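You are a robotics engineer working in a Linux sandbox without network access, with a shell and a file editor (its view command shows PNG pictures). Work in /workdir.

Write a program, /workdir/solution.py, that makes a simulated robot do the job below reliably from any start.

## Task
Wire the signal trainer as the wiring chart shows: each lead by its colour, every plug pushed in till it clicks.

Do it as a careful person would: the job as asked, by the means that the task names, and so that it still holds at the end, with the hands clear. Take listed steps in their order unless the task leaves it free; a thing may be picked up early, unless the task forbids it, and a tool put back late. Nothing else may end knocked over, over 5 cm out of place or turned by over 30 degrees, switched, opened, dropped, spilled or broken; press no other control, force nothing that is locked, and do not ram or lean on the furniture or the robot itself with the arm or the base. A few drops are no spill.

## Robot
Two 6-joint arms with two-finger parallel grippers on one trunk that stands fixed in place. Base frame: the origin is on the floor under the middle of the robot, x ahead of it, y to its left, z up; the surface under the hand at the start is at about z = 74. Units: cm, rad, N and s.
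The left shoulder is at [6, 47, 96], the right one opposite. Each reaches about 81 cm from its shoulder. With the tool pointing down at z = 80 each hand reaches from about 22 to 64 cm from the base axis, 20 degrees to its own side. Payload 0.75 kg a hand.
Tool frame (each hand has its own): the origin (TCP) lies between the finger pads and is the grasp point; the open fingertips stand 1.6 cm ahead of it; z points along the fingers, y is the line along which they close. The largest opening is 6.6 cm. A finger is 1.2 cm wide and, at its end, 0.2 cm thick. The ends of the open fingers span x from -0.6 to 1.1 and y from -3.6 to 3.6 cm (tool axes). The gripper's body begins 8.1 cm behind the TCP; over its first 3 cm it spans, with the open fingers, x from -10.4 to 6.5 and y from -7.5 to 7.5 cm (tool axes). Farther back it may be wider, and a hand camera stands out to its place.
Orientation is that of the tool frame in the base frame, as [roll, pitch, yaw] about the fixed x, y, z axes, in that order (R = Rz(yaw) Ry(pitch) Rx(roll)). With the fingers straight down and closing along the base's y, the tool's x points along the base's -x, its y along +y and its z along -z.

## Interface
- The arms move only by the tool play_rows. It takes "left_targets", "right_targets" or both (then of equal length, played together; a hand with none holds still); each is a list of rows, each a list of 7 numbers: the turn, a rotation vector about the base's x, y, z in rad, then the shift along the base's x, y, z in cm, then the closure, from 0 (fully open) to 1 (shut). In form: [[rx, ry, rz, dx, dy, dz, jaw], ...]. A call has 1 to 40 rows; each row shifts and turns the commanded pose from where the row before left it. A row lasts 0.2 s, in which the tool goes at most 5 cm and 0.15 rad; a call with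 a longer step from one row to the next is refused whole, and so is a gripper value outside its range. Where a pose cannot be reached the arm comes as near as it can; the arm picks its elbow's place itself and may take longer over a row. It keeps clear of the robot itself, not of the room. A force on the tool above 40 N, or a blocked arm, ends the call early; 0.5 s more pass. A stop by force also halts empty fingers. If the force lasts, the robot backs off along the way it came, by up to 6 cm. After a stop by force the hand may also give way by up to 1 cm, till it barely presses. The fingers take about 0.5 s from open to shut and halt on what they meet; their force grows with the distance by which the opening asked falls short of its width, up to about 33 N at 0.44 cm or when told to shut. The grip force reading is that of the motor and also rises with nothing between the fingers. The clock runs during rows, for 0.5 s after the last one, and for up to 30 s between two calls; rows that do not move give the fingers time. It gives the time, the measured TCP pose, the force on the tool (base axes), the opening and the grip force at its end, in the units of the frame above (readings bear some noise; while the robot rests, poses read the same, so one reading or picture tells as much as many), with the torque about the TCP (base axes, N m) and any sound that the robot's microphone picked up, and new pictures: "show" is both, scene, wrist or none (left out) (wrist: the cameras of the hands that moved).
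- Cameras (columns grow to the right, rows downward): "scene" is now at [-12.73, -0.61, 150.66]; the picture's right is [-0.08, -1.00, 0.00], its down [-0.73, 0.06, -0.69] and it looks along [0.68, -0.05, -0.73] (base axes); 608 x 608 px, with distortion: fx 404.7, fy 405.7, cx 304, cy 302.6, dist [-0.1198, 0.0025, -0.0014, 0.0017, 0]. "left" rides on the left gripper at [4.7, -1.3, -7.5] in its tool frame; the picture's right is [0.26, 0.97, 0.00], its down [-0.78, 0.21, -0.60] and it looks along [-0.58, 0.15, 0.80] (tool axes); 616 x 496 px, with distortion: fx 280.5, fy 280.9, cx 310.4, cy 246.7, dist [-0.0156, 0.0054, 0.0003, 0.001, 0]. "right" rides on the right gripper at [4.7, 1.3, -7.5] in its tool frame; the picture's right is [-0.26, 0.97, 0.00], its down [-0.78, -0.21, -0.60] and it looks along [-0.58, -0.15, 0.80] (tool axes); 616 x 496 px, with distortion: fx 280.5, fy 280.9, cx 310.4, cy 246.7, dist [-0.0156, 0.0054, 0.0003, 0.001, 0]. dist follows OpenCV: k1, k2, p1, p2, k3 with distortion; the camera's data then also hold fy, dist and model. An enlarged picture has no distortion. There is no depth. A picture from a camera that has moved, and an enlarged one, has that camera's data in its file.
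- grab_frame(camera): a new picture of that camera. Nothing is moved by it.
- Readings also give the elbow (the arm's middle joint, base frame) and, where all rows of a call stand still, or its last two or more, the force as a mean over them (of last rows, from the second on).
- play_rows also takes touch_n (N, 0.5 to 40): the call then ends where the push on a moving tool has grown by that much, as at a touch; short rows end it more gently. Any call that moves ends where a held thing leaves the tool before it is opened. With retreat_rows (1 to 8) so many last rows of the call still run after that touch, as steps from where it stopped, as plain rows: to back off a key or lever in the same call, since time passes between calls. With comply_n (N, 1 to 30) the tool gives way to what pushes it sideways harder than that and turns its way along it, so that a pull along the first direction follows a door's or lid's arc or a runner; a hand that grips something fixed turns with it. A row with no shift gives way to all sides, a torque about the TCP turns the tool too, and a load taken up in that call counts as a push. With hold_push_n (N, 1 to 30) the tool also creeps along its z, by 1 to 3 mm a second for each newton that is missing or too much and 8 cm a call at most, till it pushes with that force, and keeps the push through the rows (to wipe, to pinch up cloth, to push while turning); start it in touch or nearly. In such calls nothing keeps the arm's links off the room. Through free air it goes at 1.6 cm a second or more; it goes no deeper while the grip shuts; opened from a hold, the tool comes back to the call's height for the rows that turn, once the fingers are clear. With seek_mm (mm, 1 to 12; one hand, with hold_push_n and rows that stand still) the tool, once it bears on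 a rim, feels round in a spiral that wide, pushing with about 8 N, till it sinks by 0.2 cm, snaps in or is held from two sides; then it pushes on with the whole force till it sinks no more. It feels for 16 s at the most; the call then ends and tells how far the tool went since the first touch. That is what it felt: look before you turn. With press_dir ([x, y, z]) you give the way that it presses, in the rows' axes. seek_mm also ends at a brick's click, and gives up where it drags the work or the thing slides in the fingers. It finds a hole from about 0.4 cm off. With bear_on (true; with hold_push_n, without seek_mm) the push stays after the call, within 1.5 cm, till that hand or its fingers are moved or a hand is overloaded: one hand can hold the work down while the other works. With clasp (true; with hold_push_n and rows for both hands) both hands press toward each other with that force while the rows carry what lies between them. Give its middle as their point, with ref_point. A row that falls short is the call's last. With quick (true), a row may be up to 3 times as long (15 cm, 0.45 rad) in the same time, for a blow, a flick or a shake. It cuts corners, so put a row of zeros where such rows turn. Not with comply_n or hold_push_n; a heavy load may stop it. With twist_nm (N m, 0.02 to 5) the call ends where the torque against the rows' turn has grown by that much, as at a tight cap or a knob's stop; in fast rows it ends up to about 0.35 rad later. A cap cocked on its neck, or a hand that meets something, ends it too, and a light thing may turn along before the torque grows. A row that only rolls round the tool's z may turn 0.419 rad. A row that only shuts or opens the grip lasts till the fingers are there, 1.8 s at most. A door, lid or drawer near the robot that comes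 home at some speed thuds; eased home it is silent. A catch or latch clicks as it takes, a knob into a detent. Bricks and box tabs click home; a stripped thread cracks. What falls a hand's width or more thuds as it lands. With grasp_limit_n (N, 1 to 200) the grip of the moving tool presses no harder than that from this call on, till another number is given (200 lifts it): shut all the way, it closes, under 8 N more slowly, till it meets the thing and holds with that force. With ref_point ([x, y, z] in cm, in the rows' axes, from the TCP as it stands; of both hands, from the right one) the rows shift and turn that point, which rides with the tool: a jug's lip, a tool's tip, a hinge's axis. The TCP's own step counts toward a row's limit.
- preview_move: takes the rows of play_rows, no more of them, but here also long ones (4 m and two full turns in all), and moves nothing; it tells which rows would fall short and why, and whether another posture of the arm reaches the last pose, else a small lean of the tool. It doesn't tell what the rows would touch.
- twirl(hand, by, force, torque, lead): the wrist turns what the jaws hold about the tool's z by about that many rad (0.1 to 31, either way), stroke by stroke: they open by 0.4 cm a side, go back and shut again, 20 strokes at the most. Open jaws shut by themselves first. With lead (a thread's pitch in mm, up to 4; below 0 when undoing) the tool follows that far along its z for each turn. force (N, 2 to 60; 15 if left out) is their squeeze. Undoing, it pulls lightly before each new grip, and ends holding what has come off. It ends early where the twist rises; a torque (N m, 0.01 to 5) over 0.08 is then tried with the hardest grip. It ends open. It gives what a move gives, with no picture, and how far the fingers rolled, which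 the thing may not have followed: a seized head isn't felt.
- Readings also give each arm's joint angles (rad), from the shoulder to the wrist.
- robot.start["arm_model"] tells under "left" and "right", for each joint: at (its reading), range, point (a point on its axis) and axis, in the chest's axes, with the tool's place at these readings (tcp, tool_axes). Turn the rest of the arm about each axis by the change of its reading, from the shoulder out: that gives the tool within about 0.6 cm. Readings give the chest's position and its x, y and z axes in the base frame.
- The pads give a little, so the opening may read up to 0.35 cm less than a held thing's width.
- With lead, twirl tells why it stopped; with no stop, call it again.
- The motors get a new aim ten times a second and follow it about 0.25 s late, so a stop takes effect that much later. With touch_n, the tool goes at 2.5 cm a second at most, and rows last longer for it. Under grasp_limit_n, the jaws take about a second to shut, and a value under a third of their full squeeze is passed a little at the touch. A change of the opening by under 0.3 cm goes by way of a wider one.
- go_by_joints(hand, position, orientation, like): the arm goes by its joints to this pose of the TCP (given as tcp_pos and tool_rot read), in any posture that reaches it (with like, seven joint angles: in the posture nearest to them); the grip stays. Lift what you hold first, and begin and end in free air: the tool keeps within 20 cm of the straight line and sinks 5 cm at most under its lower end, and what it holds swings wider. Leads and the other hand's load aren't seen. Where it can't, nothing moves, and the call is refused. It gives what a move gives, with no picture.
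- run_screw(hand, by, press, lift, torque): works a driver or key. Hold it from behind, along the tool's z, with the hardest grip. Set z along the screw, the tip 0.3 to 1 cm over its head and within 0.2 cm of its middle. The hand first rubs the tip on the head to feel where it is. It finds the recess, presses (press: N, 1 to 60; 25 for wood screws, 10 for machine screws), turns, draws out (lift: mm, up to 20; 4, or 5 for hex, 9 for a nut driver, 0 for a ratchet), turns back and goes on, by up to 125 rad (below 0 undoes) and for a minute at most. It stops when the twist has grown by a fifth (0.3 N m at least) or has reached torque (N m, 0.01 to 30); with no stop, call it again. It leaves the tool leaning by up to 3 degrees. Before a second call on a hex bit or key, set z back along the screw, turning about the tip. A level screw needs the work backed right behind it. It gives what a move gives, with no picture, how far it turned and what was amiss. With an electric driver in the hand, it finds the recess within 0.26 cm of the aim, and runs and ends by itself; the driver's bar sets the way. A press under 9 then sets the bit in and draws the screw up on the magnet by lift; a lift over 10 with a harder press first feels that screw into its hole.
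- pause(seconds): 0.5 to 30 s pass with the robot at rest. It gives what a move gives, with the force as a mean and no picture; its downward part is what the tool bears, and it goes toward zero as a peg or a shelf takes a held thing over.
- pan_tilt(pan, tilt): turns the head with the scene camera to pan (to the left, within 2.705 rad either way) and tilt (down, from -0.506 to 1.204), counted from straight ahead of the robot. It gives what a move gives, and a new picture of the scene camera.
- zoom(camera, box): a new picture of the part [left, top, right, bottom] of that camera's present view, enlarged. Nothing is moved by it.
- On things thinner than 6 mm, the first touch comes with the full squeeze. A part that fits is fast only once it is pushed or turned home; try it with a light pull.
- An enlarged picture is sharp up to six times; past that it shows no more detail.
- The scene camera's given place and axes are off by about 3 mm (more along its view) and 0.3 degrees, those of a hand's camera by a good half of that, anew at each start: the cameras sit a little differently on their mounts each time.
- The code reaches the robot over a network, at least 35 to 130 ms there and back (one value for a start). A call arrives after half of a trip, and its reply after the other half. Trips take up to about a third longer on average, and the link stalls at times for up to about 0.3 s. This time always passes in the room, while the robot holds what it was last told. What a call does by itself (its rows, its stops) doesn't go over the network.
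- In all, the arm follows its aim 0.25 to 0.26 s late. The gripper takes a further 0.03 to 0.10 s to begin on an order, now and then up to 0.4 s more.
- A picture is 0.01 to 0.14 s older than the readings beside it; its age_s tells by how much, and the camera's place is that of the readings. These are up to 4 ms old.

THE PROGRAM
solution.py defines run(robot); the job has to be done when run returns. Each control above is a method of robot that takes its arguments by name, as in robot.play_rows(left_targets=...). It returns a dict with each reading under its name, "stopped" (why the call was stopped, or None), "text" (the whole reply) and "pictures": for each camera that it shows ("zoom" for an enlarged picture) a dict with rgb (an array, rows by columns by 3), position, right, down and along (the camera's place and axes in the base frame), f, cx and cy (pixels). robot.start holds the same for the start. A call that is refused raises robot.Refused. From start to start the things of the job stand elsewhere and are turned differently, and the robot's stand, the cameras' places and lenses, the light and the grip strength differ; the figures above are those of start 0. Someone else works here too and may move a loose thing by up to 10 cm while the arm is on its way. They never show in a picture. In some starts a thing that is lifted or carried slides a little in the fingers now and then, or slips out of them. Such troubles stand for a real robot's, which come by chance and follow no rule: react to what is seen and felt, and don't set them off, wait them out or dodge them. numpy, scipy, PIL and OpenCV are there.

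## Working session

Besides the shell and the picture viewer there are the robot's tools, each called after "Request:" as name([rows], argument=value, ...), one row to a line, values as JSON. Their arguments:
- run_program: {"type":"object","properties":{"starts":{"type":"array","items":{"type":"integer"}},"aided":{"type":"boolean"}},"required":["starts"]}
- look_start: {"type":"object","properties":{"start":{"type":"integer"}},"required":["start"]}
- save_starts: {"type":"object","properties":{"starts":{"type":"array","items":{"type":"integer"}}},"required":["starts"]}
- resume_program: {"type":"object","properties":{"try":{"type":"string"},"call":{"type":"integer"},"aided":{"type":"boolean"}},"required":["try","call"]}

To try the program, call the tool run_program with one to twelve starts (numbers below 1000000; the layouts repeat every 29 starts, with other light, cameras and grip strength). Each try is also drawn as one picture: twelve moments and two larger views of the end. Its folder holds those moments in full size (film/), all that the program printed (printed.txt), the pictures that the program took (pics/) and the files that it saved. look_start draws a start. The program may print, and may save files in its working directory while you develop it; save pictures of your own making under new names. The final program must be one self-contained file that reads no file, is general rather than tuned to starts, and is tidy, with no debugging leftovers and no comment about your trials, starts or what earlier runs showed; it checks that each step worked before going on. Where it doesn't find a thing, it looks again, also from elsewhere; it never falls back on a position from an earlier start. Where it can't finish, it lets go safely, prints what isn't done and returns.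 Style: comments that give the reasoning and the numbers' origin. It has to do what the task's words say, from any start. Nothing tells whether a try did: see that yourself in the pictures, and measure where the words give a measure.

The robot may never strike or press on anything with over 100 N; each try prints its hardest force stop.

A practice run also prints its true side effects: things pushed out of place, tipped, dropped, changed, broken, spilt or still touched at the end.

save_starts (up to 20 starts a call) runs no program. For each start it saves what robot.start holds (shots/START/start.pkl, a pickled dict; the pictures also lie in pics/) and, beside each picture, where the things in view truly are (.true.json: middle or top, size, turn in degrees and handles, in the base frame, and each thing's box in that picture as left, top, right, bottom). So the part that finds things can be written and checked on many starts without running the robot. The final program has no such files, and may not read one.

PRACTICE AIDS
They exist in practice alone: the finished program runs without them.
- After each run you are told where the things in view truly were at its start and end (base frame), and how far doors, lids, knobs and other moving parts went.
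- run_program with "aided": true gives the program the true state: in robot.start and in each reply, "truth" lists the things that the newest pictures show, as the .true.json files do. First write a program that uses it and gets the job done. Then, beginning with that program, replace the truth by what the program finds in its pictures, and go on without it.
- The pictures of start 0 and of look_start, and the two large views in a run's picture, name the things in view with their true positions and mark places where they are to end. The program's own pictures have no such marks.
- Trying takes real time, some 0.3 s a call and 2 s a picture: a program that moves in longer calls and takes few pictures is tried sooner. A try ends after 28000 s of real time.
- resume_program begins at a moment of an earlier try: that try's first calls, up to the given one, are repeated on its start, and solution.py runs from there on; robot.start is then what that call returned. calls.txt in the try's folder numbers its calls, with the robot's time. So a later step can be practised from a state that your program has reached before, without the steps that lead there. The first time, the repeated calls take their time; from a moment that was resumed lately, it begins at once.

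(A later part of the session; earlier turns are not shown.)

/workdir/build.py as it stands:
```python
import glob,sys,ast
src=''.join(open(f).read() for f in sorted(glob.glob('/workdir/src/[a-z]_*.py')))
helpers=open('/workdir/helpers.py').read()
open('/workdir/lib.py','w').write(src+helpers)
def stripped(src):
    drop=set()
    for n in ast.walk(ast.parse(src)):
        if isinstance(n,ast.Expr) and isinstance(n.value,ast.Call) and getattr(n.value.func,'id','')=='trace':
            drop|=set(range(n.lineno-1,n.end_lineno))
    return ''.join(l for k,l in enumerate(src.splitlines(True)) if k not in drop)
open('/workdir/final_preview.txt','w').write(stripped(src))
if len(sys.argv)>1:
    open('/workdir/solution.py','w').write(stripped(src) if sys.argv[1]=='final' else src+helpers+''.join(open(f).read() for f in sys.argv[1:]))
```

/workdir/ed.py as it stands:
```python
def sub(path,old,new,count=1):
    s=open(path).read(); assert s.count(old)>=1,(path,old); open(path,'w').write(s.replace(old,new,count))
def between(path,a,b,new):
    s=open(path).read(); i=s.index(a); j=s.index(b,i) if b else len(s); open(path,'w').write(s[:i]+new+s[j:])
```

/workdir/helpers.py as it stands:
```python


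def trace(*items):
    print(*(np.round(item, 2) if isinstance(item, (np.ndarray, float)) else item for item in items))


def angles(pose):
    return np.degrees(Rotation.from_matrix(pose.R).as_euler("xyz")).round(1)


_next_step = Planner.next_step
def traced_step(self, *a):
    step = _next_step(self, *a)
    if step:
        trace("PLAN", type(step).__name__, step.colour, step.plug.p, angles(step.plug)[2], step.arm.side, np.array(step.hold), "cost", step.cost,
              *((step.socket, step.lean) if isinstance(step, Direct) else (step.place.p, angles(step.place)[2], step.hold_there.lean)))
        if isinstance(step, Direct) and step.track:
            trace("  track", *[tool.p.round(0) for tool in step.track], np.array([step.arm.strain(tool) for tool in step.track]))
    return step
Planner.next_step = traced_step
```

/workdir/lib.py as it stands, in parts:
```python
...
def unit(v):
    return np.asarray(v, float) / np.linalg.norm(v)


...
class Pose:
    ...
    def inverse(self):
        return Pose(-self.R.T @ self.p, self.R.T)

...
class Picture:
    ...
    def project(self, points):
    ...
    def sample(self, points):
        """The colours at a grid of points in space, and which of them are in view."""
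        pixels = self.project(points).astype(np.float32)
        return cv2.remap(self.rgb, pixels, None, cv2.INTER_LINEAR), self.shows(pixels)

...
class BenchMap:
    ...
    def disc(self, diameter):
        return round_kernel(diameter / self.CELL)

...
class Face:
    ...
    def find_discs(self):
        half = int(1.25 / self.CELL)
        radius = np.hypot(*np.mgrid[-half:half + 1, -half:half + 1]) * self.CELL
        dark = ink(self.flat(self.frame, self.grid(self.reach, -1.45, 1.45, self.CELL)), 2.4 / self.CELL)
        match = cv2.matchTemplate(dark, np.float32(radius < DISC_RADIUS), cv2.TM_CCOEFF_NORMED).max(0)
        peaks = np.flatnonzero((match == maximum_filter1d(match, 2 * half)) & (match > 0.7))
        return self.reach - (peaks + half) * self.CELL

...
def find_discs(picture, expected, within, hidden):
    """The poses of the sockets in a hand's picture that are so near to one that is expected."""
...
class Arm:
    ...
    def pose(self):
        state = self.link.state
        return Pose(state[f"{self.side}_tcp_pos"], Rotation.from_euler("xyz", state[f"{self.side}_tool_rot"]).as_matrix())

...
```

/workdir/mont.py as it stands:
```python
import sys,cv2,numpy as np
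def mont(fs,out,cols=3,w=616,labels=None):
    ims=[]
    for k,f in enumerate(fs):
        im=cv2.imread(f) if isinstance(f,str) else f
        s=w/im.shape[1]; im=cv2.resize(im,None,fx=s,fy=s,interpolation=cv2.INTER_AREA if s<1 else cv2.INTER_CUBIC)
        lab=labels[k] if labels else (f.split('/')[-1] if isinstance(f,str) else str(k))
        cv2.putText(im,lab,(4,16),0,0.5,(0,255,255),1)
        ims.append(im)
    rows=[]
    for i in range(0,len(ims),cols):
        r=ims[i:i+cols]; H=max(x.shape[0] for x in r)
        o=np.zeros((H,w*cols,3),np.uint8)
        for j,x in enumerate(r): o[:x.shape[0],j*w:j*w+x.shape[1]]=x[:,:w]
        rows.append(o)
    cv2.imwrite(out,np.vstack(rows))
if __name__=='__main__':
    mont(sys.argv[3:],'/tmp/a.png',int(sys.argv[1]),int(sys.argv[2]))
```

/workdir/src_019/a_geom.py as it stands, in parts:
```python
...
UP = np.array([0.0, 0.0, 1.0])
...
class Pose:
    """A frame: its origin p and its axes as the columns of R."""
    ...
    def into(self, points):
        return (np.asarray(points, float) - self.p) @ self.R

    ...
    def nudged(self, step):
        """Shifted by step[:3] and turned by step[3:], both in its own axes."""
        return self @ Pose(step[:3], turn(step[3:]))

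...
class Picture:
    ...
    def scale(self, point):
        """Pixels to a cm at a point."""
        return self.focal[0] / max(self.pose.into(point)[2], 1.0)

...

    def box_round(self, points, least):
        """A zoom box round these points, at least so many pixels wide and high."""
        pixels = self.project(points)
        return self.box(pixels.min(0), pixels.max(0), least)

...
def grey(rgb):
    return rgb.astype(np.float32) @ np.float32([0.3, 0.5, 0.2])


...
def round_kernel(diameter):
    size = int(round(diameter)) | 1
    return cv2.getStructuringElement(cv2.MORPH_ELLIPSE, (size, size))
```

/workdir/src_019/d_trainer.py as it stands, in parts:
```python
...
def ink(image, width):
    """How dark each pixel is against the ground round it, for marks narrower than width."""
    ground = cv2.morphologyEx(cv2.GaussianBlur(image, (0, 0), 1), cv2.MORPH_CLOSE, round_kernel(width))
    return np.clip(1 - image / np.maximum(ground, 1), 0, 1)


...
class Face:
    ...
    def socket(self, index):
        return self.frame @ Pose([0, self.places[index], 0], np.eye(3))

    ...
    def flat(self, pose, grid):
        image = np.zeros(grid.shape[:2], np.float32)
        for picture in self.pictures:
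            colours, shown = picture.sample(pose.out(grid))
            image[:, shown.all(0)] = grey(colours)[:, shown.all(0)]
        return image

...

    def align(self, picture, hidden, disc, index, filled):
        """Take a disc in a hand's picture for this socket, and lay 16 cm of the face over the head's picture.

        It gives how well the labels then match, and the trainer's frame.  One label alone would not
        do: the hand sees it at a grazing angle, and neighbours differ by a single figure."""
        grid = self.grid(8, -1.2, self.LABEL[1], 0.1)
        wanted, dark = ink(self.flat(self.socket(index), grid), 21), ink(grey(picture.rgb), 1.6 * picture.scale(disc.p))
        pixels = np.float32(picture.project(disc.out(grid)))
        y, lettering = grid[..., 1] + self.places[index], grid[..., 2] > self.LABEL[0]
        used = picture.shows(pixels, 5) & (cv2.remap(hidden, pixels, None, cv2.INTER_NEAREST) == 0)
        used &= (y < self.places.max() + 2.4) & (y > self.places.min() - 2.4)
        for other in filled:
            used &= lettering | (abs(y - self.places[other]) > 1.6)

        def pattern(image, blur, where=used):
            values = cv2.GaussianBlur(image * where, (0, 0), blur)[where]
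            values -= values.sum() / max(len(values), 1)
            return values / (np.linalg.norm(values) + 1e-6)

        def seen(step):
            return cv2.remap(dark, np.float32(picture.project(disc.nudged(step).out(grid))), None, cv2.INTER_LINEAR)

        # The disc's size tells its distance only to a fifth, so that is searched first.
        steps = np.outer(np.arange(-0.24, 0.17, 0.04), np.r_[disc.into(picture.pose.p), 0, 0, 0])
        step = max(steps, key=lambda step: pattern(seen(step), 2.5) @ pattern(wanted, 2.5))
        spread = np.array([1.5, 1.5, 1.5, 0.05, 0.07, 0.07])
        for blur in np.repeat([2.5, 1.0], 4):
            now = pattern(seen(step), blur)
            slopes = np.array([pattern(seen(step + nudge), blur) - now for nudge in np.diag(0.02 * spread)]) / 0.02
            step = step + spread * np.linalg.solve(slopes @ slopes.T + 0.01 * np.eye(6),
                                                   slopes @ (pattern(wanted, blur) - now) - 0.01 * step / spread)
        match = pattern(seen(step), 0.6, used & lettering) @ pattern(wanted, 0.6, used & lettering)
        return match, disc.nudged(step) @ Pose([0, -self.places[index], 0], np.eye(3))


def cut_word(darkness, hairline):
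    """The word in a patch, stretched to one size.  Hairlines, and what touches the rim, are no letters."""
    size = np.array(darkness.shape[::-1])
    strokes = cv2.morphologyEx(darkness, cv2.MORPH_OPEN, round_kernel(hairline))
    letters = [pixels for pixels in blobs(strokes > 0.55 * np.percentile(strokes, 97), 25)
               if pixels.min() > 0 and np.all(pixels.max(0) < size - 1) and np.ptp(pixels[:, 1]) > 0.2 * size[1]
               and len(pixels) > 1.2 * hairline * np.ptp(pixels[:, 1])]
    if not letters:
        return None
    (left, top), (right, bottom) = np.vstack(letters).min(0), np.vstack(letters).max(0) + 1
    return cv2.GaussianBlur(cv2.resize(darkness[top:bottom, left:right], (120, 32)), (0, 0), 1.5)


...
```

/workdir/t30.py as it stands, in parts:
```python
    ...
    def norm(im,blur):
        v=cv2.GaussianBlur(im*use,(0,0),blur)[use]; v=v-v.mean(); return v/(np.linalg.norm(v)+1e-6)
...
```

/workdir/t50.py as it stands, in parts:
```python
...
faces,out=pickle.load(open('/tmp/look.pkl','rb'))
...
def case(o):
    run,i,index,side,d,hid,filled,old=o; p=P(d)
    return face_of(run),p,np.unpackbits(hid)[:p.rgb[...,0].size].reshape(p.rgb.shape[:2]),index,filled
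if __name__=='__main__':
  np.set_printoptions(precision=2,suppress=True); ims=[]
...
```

```bash
cd /workdir && python3 build.py && ls -la /tmp/look.pkl /tmp/lift.pkl; nproc; python3 t50.py 115:357 106:553 107:377 71:326
```

```text
-rw-r--r-- 1 agent agent  92886345 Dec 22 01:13 /tmp/lift.pkl
-rw-r--r-- 1 agent agent 198015437 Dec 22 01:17 /tmp/look.pkl
2
disc [-0.2   0.54  0.    0.   -1.45  2.51]
   3 0.6 [-0.03  0.11  0.16  5.11  0.34  3.99]
   4 0.4 [ 0.42  0.47 -0.71  2.54  0.47  2.54]
   5 0.34 [ 1.08  1.36 -2.03  1.28  2.63  1.92]
disc [-0.5   5.    0.11  0.   -1.7   2.22]
   3 0.72 [ 0.23  0.37 -0.43  1.21  0.83  1.66]
   4 0.16 [ 2.25  3.45 -4.57 -0.12  1.48  0.07]
   5 0.17 [ 2.81  4.12 -4.97  6.02 -9.03  2.92]
disc [ 0.26 -0.56 -0.33  0.   -0.57 -6.44]
   0 0.51 [ 0.11 -0.04  0.06  2.2   0.4  -1.56]
   1 0.51 [ 0.    0.04  0.09  2.1  -0.88 -0.21]
   2 0.58 [ 0.35  0.18 -0.22  5.12 -5.21  1.16]
disc [ 4.9  -1.66 -5.08  0.   -2.13  1.84]
   7 -0.12 [-0.93  1.5   1.75 -0.54 -0.51 -1.5 ]
   8 -0.1 [-1.27  1.87  2.37  0.68 -1.34 -0.85]
   9 -0.2 [ 2.42 -3.32 -3.92 -1.48 10.27 -2.64]
disc [ 0.21 -1.89  0.04  0.   -0.23  0.19]
   7 0.3 [ 0.79 -1.31 -1.31 -1.58  2.2  -0.83]
   8 0.93 [-0.14  0.33  0.31 -0.99  0.19 -0.15]
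   9 0.3 [ 0.04  0.26  0.07 -3.36  0.28 -1.93]
disc [ 0.19  2.74 -0.01  0.   -0.15  0.13]
   7 0.95 [-0.19  0.27  0.38 -0.43  0.2   0.29]
   8 0.37 [-0.3   0.3   0.61 -3.47  0.12 -1.64]
   9 0.2 [-0.62  1.18  1.26 -2.28  0.25 -2.32]
disc [ 0.02 -1.89 -1.21 -0.    2.22 -4.25]
   8 0.16 [ 2.05 -0.18 -3.08 -1.6  -5.79 -0.84]
   9 0.52 [ 0.29 -0.02 -0.49  1.83  1.39  0.07]
   10 0.42 [-0.48  0.02  1.11  0.39 -2.27 -1.34]
```

View /tmp/a.png

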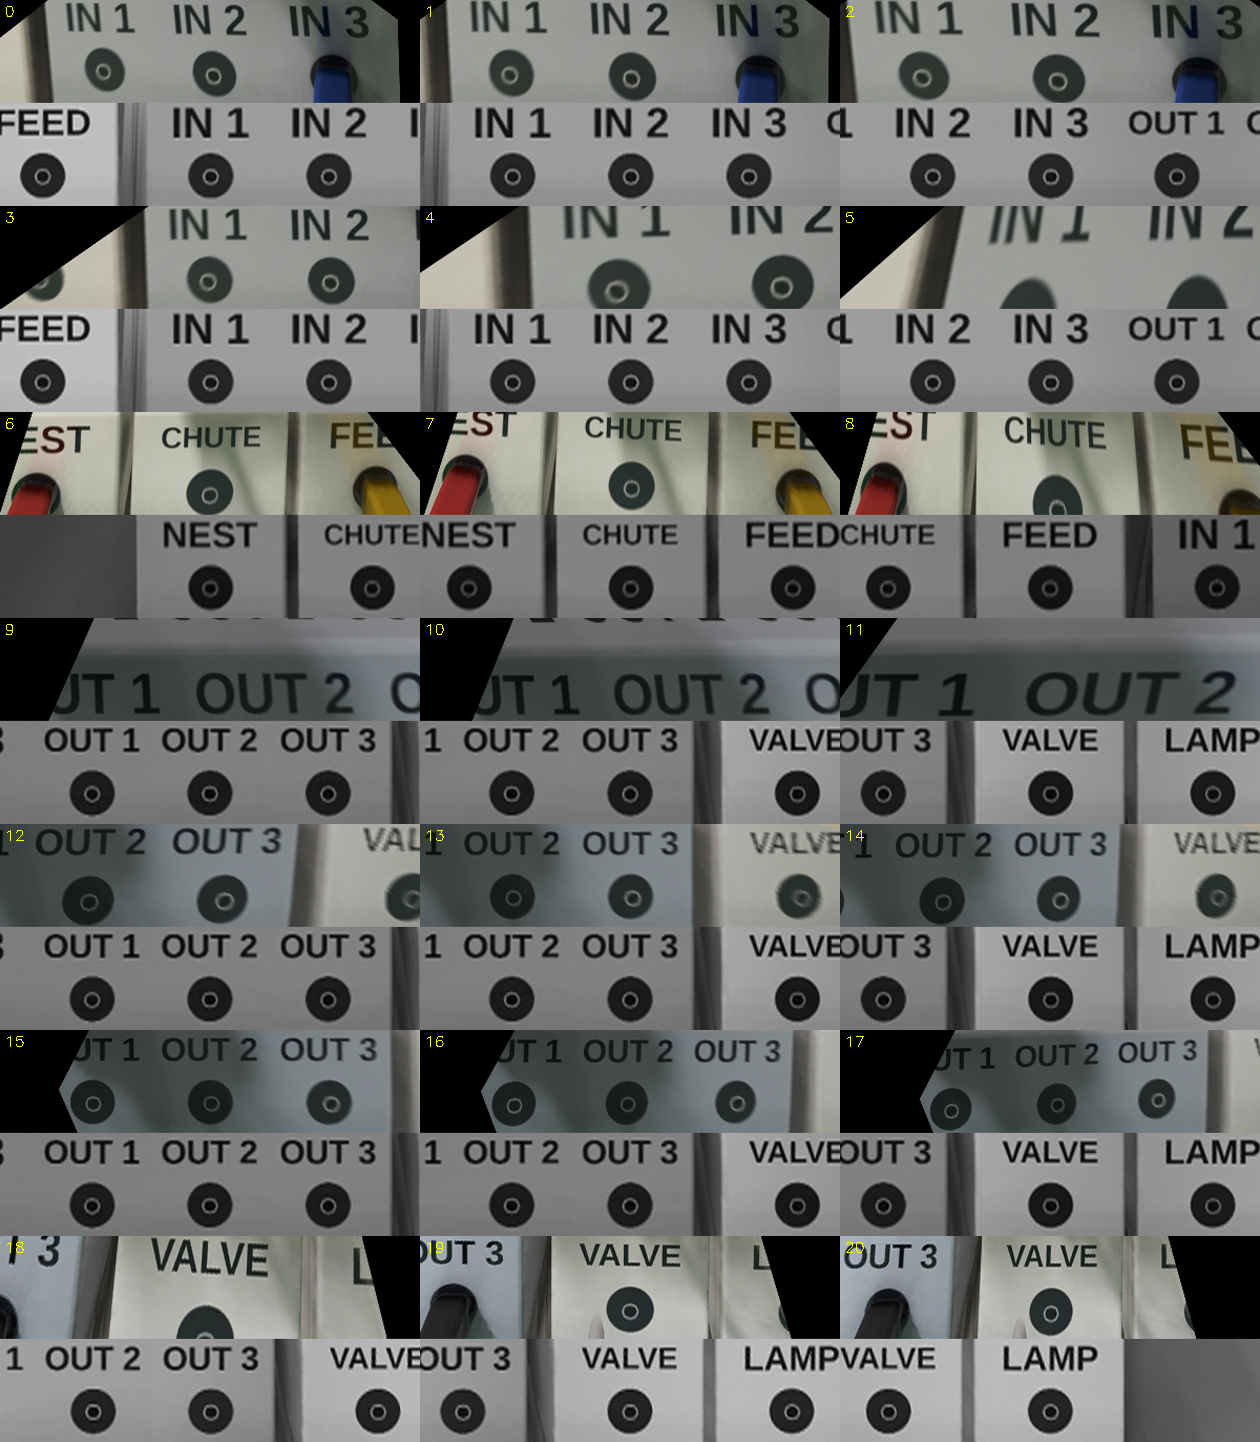

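```bash
cd /workdir && python3 - <<'E'
from ed import *
between('src/d_trainer.py','    def align(self','def cut_word','''    def align(self, picture, hidden, disc, index, filled):
        """Take a disc in a hand's picture for this socket, and lay 16 cm of the face over the head's picture.

        It gives how well the labels then match, and the trainer's frame.  One label alone would not
        do: the hand sees it at a grazing angle, and neighbours differ by a single figure."""
        grid = self.grid(8, -1.2, self.LABEL[1], 0.1)
        wanted, dark = ink(self.flat(self.socket(index), grid), 21), ink(grey(picture.rgb), 1.6 * picture.scale(disc.p))
        y, lettering = grid[..., 1] + self.places[index], grid[..., 2] > self.LABEL[0]
        plain = (y < self.places.max() + 2.4) & (y > self.places.min() - 2.4)
        for other in filled:
            plain &= lettering | (abs(y - self.places[other]) > 1.6)
        shown = cv2.erode(np.uint8(hidden == 0), round_kernel(3), borderValue=0)

        def laid(image, step):
            return picture.flatten(image, disc.nudged(step), grid)

        def pattern(image, blur, used):
            values = cv2.GaussianBlur(image * used, (0, 0), blur)[used]
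            values -= values.sum() / max(len(values), 1)
            return values / (np.linalg.norm(values) + 1e-6)

        def match(step, blur, part):
            used = part & (laid(shown, step) > 0)
            return pattern(laid(dark, step), blur, used) @ pattern(wanted, blur, used)

        def refined(step):
            spread = np.array([1.5, 1.5, 1.5, 0.07, 0.07, 0.07])
            for blur in np.repeat([2.5, 1.5, 0.8], 3):
                used = plain & (laid(shown, step) > 0)
                now, goal = pattern(laid(dark, step), blur, used), pattern(wanted, blur, used)
                slopes = np.array([pattern(laid(dark, step + nudge), blur, used) - now for nudge in np.diag(0.02 * spread)]) / 0.02
                # Dividing by the match makes up for how much a poor one shortens the step.
                step = step + spread * np.linalg.solve(slopes @ slopes.T + 0.01 * np.eye(6),
                                                       slopes @ (goal / max(now @ goal, 0.4) - now) - 0.01 * step / spread)
            return step

        # The disc's size tells its distance only to a fifth, and the readings the face's turn to 7 degrees.
        steps = [np.r_[nearer * disc.into(picture.pose.p), roll, pitch, yaw] for nearer, roll, pitch, yaw in itertools.product(
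            np.arange(-0.25, 0.21, 0.05), np.arange(-0.15, 0.16, 0.05), (-0.05, 0.05), (-0.06, 0.06))]
        steps = [refined(step) for step in sorted(steps, key=lambda step: match(step, 2.0, plain))[-2:]]
        score, step = max(((match(step, 0.6, plain & lettering), step) for step in steps), key=first)
        return score, disc.nudged(step) @ Pose([0, -self.places[index], 0], np.eye(3))


''')
sub('src/a_geom.py','''    def box_round(self''','''    def flatten(self, image, pose, grid):
        """An image of this picture's size, read at an even and flat grid; for pictures without distortion."""
        corner, right, down = self.pose.into(pose.out(grid[[0, 0, 1], [0, 1, 0]]))
        lens = np.r_[np.c_[np.diag(self.focal), self.centre], [UP]]
        return cv2.warpPerspective(image, lens @ np.column_stack([right - corner, down - corner, corner]), grid.shape[1::-1],
                                   flags=cv2.INTER_LINEAR | cv2.WARP_INVERSE_MAP)

    def box_round(self''')
E
python3 build.py && time python3 t50.py 115:357 106:553 107:377 71:326
```

```text
disc [-0.2   0.54  0.    0.   -1.45  2.51]
   3 0.63 [-0.09  0.07  0.26  5.09  0.46  3.84]
   4 0.4 [ 0.32  0.4  -0.6  -1.41  2.48 -0.12]
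   5 0.39 [-0.02  0.41 -0.   -8.08  2.54 -4.  ]
disc [-0.5   5.    0.11  0.   -1.7   2.22]
   3 0.81 [ 0.09  0.14 -0.12  0.24  0.54  1.06]
   4 0.07 [ 1.24  1.98 -2.63  1.85  4.37 -4.5 ]
   5 0.29 [ 1.82  2.61 -2.61  3.15 -7.7  -0.63]
disc [ 0.26 -0.56 -0.33  0.   -0.57 -6.44]
   0 0.53 [ 0.22 -0.1  -0.27  1.11 -0.17 -1.89]
   1 0.86 [-0.14  0.04  0.46  5.87  0.28  0.49]
   2 0.55 [ 0.23  0.24 -0.39  5.67  1.83  0.57]
disc [ 4.9  -1.66 -5.08  0.   -2.13  1.84]
   7 -0.16 [-0.69  1.1   1.26 -3.33  0.65 -3.63]
   8 0.14 [-1.51  2.06  2.81 -3.2   4.8  -3.79]
   9 -0.13 [ 1.01 -1.5  -1.65  4.14  8.86  1.66]
disc [ 0.21 -1.89  0.04  0.   -0.23  0.19]
   7 0.29 [-0.19  0.08  0.41 -8.16 -0.53 -4.22]
   8 0.86 [ 0.08 -0.15 -0.06 -2.41  0.1  -1.04]
   9 0.33 [ 0.09  0.15 -0.06 -4.39  0.47 -2.34]
disc [ 0.19  2.74 -0.01  0.   -0.15  0.13]
   7 0.9 [-0.33  0.48  0.61  0.68  0.41  0.9 ]
   8 0.45 [-0.15  0.05  0.31 -5.12  0.   -2.56]
   9 0.44 [ 1.86 -2.71 -3.36 -0.68 12.28  0.24]
disc [ 0.02 -1.89 -1.21 -0.    2.22 -4.25]
   8 0.29 [ 1.27 -0.54 -2.13  0.76 -0.91 -1.51]
   9 0.8 [-0.07  0.    0.2   3.51  0.49  0.5 ]
   10 0.43 [-0.63 -0.04  1.3   0.46 -1.   -1.31]
real	0m10.525s
user	0m10.339s
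sys	0m0.284s
```

View /tmp/a.png

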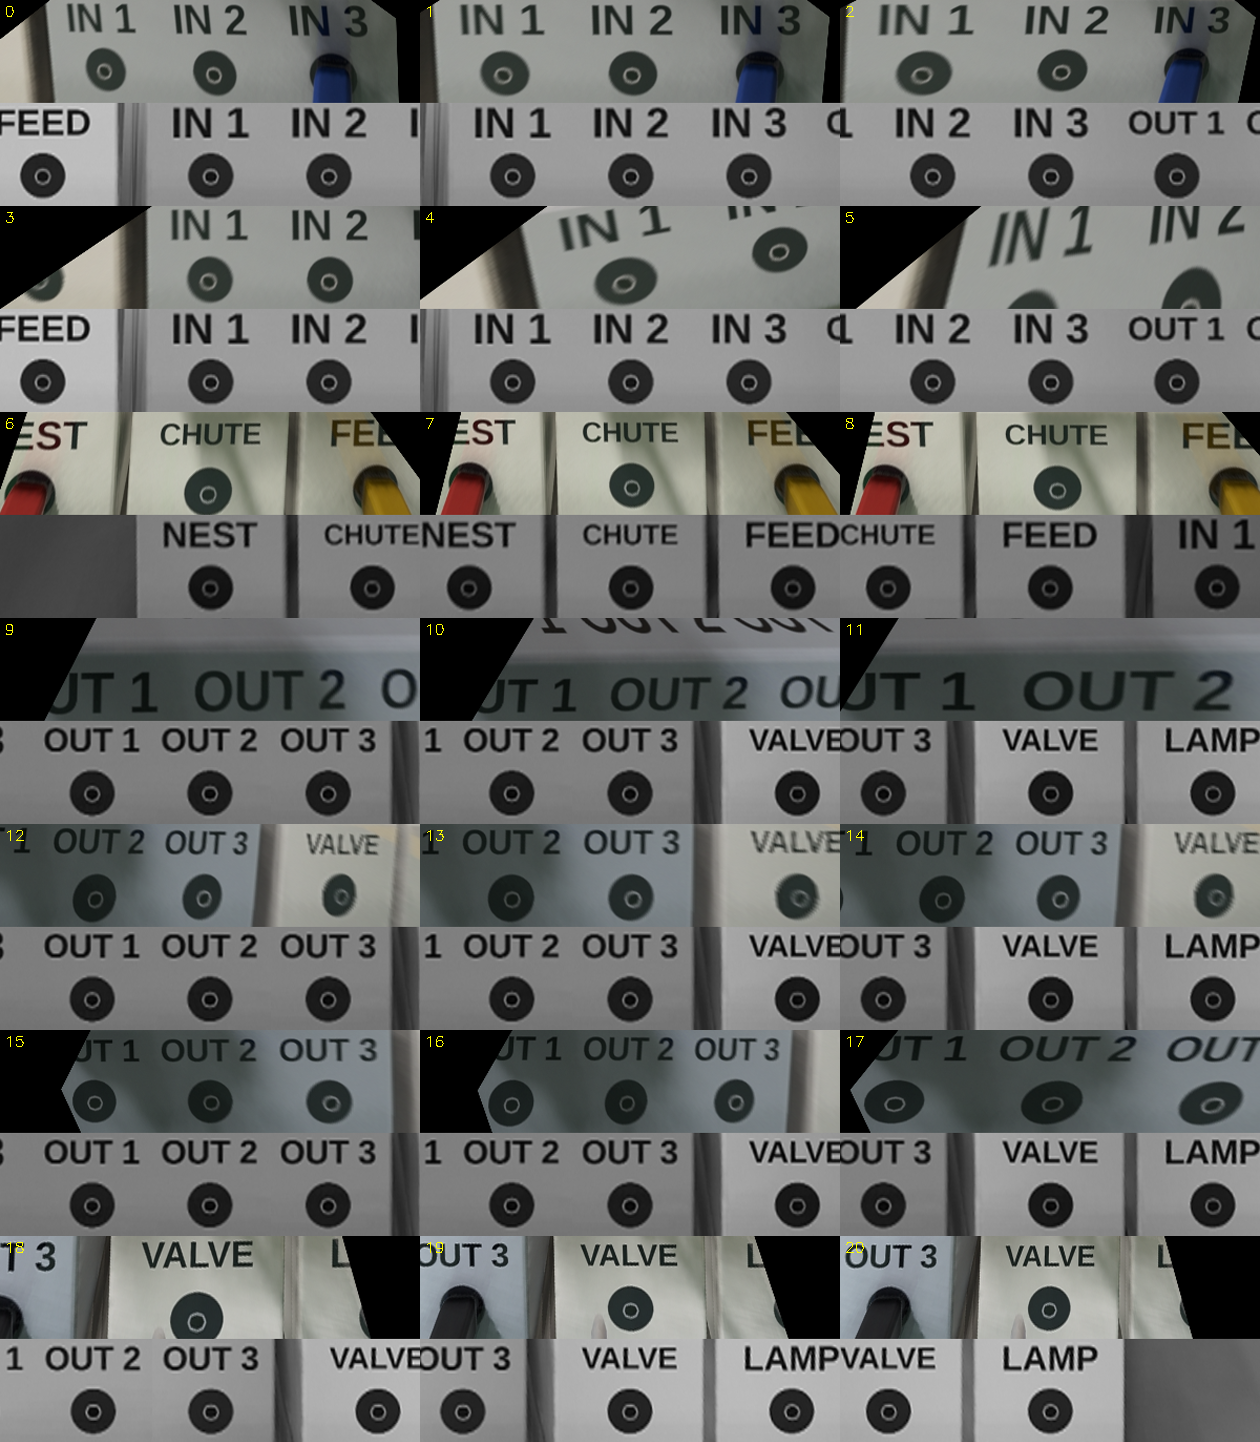

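```bash
cd /workdir && cat > t52.py <<'E'
from t50 import *
np.set_printoptions(precision=2,suppress=True); ims=[]
for arg in sys.argv[1:]:
    o=next(o for o in out if f'{o[0][9:]}:{o[1]}'==arg); face,p,hid,index,filled=case(o); ex=face.socket(index); print(filled)
    ims.append(np.ascontiguousarray(np.where(hid[...,None]>0,p.rgb*[1,0.5,1],p.rgb).astype(np.uint8)[...,::-1]))
    for disc in list(find_discs(p,ex,4.5,hid))[:1]:
        for g in (index-1,index,index+1):
            if g>10 or g<0: continue
            m,fr=face.align(p,hid,disc,g,filled); s=fr@face.frame.inverse()@face.socket(g)
            grid=face.grid(8,-1.2,2.7,0.1); print(g,m)
            dark=ink(grey(p.rgb),1.6*p.scale(disc.p))
            im=np.vstack([p.flatten(dark,s,grid),p.flatten(np.float32(hid==0),s,grid),ink(face.flat(face.socket(g),grid),21)])
            ims.append(np.dstack([np.uint8(im*255)]*3))
mont(ims,'/tmp/a.png',4,400)
E
python3 t52.py 115:357
```

```text
{6: 'green', 10: 'green', 5: 'blue', 1: 'blue', 8: 'black', 9: 'black'}
3 0.63155675
4 0.3950012
5 0.3867805
```

View /tmp/a.png

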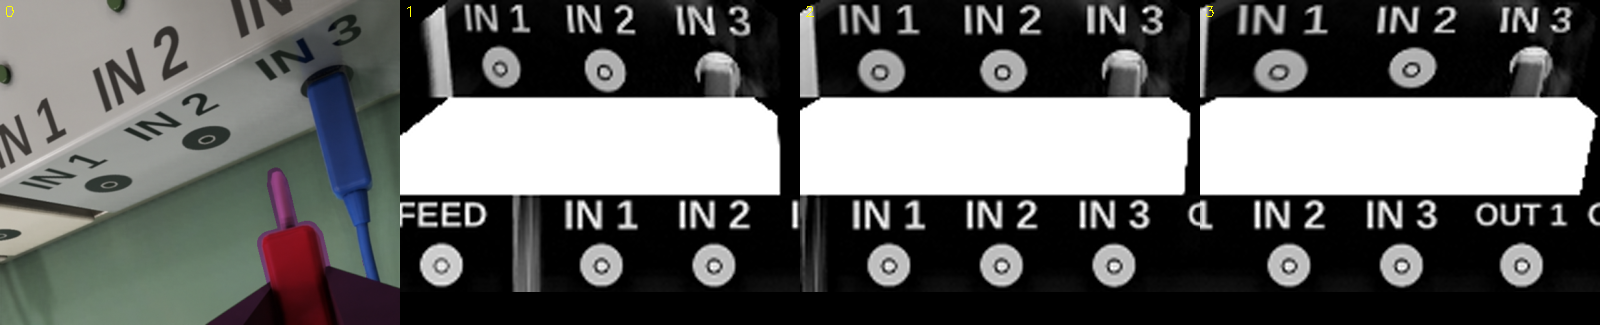

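```bash
cd /workdir && python3 - <<'E'
from ed import *
sub('src/d_trainer.py','''        plain = (y < self.places.max() + 2.4) & (y > self.places.min() - 2.4)
''','''        plain = abs(y[..., None] - self.places).min(-1) < 2.3       # the gaps between the boxes change with the view
''')
E
python3 build.py && time python3 t51.py 1
```

```text
370 t 1.68 best [-0.16  0.51  0.69  0.89  0.92] second [0.41 0.7  0.77 0.87] margin [0.02 0.1  0.2  0.27 0.44]
107:377 8 left [(7, -0.16), (9, -0.18), (8, -0.2)] [ 3.86 -4.82 -3.4  -0.89 -2.23 -0.22]
1:70 1 left [(1, 0.44), (2, 0.35), (0, 0.34)] [-0.61  0.32  0.4   5.54  1.37  4.51]
51:490 2 left [(1, 0.45), (2, 0.38), (3, 0.36)] [-1.01 -6.18  2.08  3.76 -3.18  3.09]
84:190 1 left [(1, 0.5), (2, 0.4), (0, 0.34)] [ 0.22 -1.15  0.05 -3.15 -0.86 -1.15]
16:483 4 left [(4, 0.93), (3, 0.87), (5, 0.52)] [ 1.3   2.62 -0.54  2.92  2.91  4.64]
58:464 2 left [(2, 0.52), (1, 0.39), (3, 0.29)] [-0.17 -1.94  0.05 -3.57 -2.98  0.04]
58:425 3 left [(3, 0.53), (2, 0.22), (4, 0.21)] [-0.54 -1.6   1.26  3.8  -2.12  3.47]
16:430 4 left [(4, 0.92), (3, 0.82), (5, 0.65)] [ 1.26  2.52 -0.55  2.79  2.96  4.41]
10:63 1 left [(1, 0.55), (2, 0.35), (0, 0.33)] [-0.34  0.91 -0.07  6.16  1.41  6.51]
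103:31 5 right [(5, 0.91), (4, 0.81), (6, 0.54)] [-1.18 -1.67 -0.74  0.8   3.26 -4.58]
[[-1.44 -6.18 -3.4  -5.47 -3.63 -8.04]
 [-1.31 -2.55 -1.44 -4.41 -3.36 -6.51]
 [ 1.28  1.9   1.2   6.18  4.    6.59]
 [ 3.86  2.62  2.08  6.98  4.64  8.31]]
real	5m21.877s
user	10m23.498s
sys	0m1.110s
```

```bash
cd /workdir && python3 t52.py 1:70 51:490 84:190 58:464 58:425 16:483
```

```text
{5: 'blue'}
0 0.34103897
1 0.4417404
2 0.34516987
{5: 'blue', 1: 'blue', 8: 'black', 9: 'black', 4: 'red', 0: 'red', 6: 'green', 10: 'green', 3: 'yellow'}
1 0.45051947
2 0.38145646
3 0.35662514
{6: 'green', 10: 'green', 5: 'blue'}
0 0.33945173
1 0.49549782
2 0.3985549
{6: 'green', 10: 'green', 5: 'blue', 1: 'blue', 4: 'red', 0: 'red', 8: 'black', 9: 'black', 3: 'yellow'}
1 0.39467606
2 0.516269
3 0.28542098
{6: 'green', 10: 'green', 5: 'blue', 1: 'blue', 4: 'red', 0: 'red', 8: 'black', 9: 'black'}
2 0.21908425
3 0.5302935
4 0.21131188
{8: 'black', 9: 'black', 6: 'green', 10: 'green', 2: 'yellow', 3: 'yellow'}
3 0.8741396
4 0.9343625
5 0.51982206
```

View /tmp/a.png

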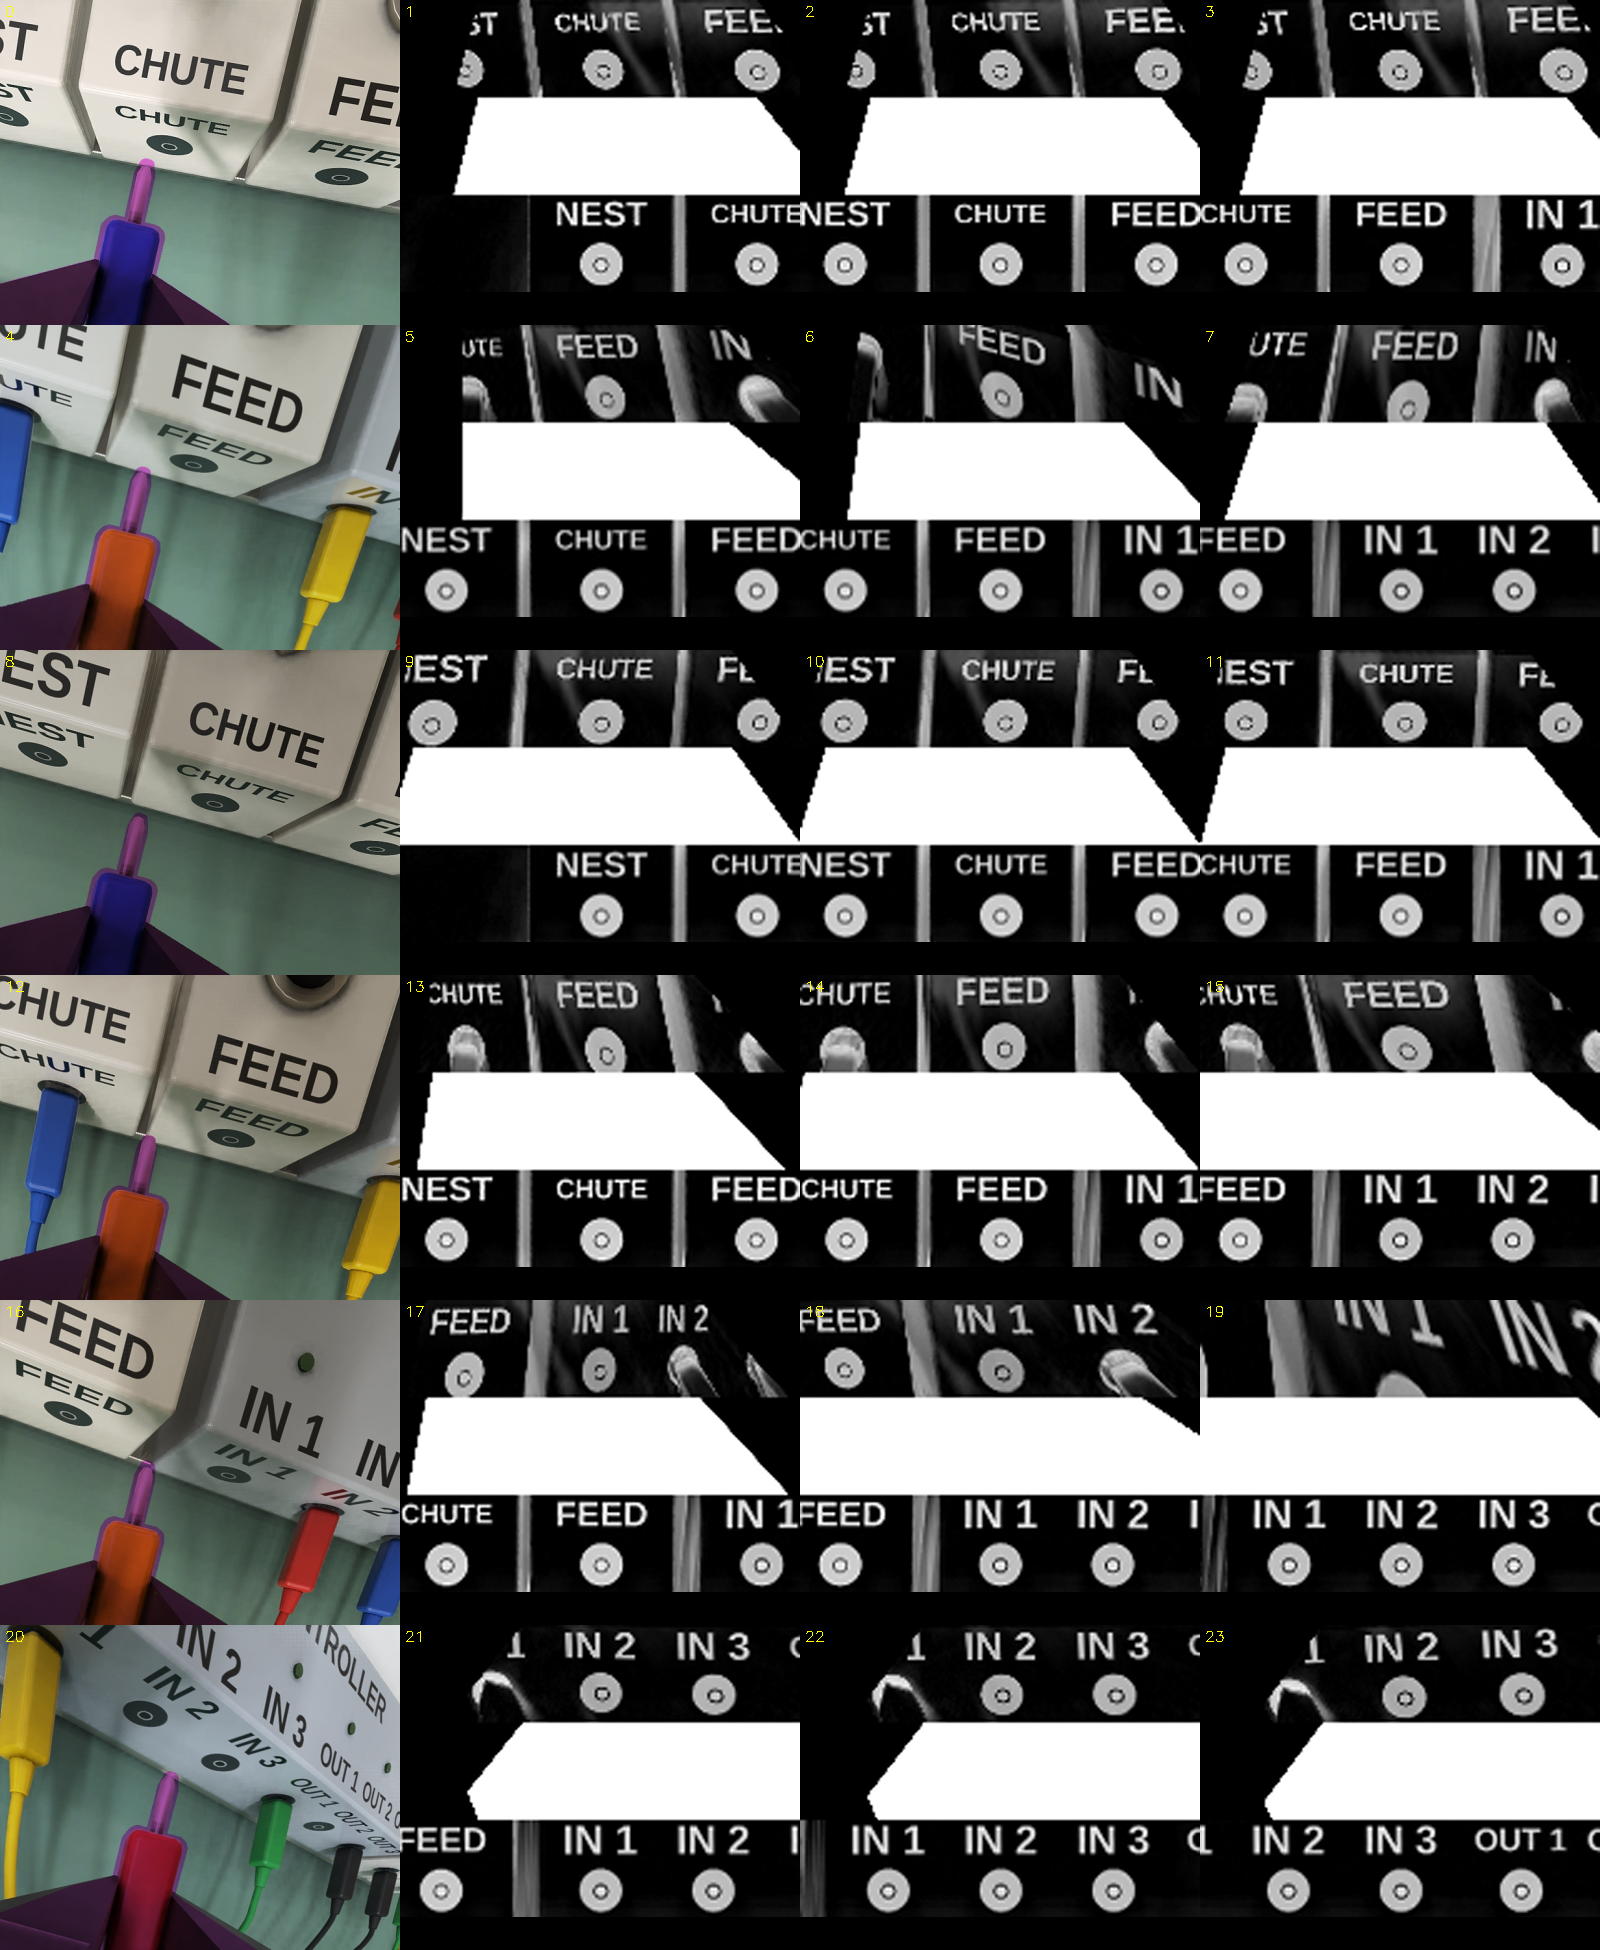

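```bash
cd /workdir && cat > t53.py <<'E'
from t50 import *
import time,lib
from multiprocessing import Pool
def hom(picture,pose,grid):
    corner, right, down = picture.pose.into(pose.out(grid[[0, 0, 1], [0, 1, 0]]))
    return np.column_stack([right - corner, down - corner, corner])
def align(self, picture, hidden, disc, index, filled, V):
        def marks(image):
            a,b=ink(image,0.6/self.CELL),ink(image,2.1/self.CELL)
            return cv2.GaussianBlur(a+V['wide']*np.maximum(b-a,0)*(b>0.3),(0,0),1)
        wide,grid=self.grid(11,-2.6,4.6,self.CELL),self.grid(8, -1.2, self.LABEL[1], 0.1)
        pixels=np.float32(picture.project(disc.out(wide)))
        dark=marks(grey(picture.sample(disc.out(wide))[0]))
        shown=cv2.erode(cv2.remap(np.uint8(hidden==0),pixels,None,cv2.INTER_NEAREST),round_kernel(7),borderValue=0)
        back=np.linalg.inv(hom(picture,disc,wide))
        def laid(image, step):
            return cv2.warpPerspective(image,back@hom(picture,disc.nudged(step),grid),grid.shape[1::-1],flags=cv2.INTER_LINEAR|cv2.WARP_INVERSE_MAP)
        wanted=laid(marks(self.flat(self.socket(index),wide)),np.zeros(6))
        y, lettering = grid[..., 1] + self.places[index], grid[..., 2] > self.LABEL[0]
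        plain = abs(y[..., None] - self.places).min(-1) < 2.3
        for other in filled:
            plain &= lettering | (abs(y - self.places[other]) > 1.6)
        def pattern(image, blur, used):
            values = cv2.GaussianBlur(image * used, (0, 0), blur)[used]
            values -= values.sum() / max(len(values), 1)
            return values / (np.linalg.norm(values) + 1e-6)
        def match(step, blur, part):
            used = part & (laid(shown, step) > 0)
            return pattern(laid(dark, step), blur, used) @ pattern(wanted, blur, used)
        eye=disc.into(picture.pose.p); u=unit(np.cross(eye,UP)); v=unit(np.cross(eye,u))
        B=np.zeros((6,6)); B[0,:3]=0.15*eye; B[1,:3]=V['off']*u; B[2,:3]=V['off']*v; B[3:,3:]=0.07*np.eye(3)
        def refined(q):
            for blur in V['blurs']:
                step=q@B
                used = plain & (laid(shown, step) > 0)
                now, goal = pattern(laid(dark, step), blur, used), pattern(wanted, blur, used)
                slopes = np.array([pattern(laid(dark, step + nudge), blur, used) - now for nudge in 0.04*B]) / 0.04
                q = q + np.linalg.solve(slopes @ slopes.T + 0.01 * np.eye(6), slopes @ (goal / max(now @ goal, 0.4) - now) - 0.01 * q)
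            return q
        qs = [np.array([nearer/0.15,0,0, roll/.07, pitch/.07, yaw/.07]) for nearer, roll, pitch, yaw in itertools.product(
            np.arange(-0.24, 0.21, 0.04), np.arange(-0.12, 0.13, 0.04), (-0.04, 0.04), (-0.05, 0.05))]
        steps = [refined(q)@B for q in sorted(qs, key=lambda q: match(q@B, V['coarse'], plain))[-V['n']:]]
        score, step = max(((match(step, 0.6, plain & lettering), step) for step in steps), key=first)
        return score, disc.nudged(step) @ Pose([0, -self.places[index], 0], np.eye(3))
WEAK='115:357 115:394 106:553 106:504 71:326 1:70 51:490 84:190 58:464 58:425 16:483 16:430 10:63 103:31 115:623 8:440 65:352 60:254'.split()
def one(a):
    k,V=a; o=out[k]; face,p,hid,index,filled=case(o); ex=face.socket(index); res=[]; t=time.time()
    for disc in list(find_discs(p,ex,4.5,hid))[:1]:
        for g in (index-1,index,index+1):
            if g>10 or g<0: continue
            m,fr=align(face,p,hid,disc,g,filled,V); res.append((m,g-index))
    return [m for m,g in res if g==0][0],max(m for m,g in res if g),time.time()-t
if __name__=='__main__':
    np.set_printoptions(precision=2,suppress=True,linewidth=200); cv2.setNumThreads(1)
    ks=[next(k for k,o in enumerate(out) if f'{o[0][9:]}:{o[1]}'==w) for w in WEAK]; P_=Pool(2)
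    base=dict(wide=0.5,off=0.1,blurs=np.repeat([2.5,1.5,0.8],3),coarse=2.0,n=2)
    for ch in eval(sys.argv[1]):
        R=np.array(P_.map(one,[(k,{**base,**ch}) for k in ks])); print(ch,R[:,2].mean().round(1)); print(R[:,0]); print(R[:,1])
E
time python3 t53.py "[{},dict(wide=0),dict(wide=1),dict(blurs=np.repeat([1.5,0.8],4),coarse=1.5)]"
```

```text
{} 1.5
[0.99 0.99 0.99 0.98 0.99 1.   0.98 0.99 0.99 0.99 1.   1.   0.99 1.   1.   0.99 0.99 1.  ]
[0.71 0.73 0.52 0.75 0.59 0.5  0.59 0.57 0.51 0.64 0.91 0.89 0.45 0.91 0.53 0.59 0.57 0.59]
{'wide': 0} 2.3
[0.99 0.99 0.99 0.99 0.99 0.99 0.98 0.99 0.99 0.99 1.   1.   0.99 0.99 0.99 0.99 0.99 0.99]
[0.77 0.78 0.57 0.76 0.59 0.5  0.58 0.56 0.51 0.68 0.91 0.88 0.45 0.91 0.53 0.59 0.57 0.59]
{'wide': 1} 2.7
[0.99 0.99 0.99 0.97 0.99 1.   0.98 0.98 0.99 1.   1.   1.   1.   1.   1.   0.99 0.99 1.  ]
[0.56 0.56 0.52 0.72 0.59 0.51 0.58 0.57 0.55 0.37 0.91 0.88 0.46 0.91 0.53 0.59 0.57 0.59]
{'blurs': array([1.5, 1.5, 1.5, 1.5, 0.8, 0.8, 0.8, 0.8]), 'coarse': 1.5} 2.3
[0.99 0.99 0.99 0.98 0.99 1.   0.97 0.99 0.99 0.99 1.   1.   0.99 1.   0.99 0.99 0.99 1.  ]
[0.72 0.73 0.52 0.75 0.6  0.51 0.59 0.57 0.56 0.66 0.91 0.88 0.46 0.91 0.6  0.6  0.58 0.58]
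real	1m28.466s
user	1m57.017s
sys	0m3.950s
```

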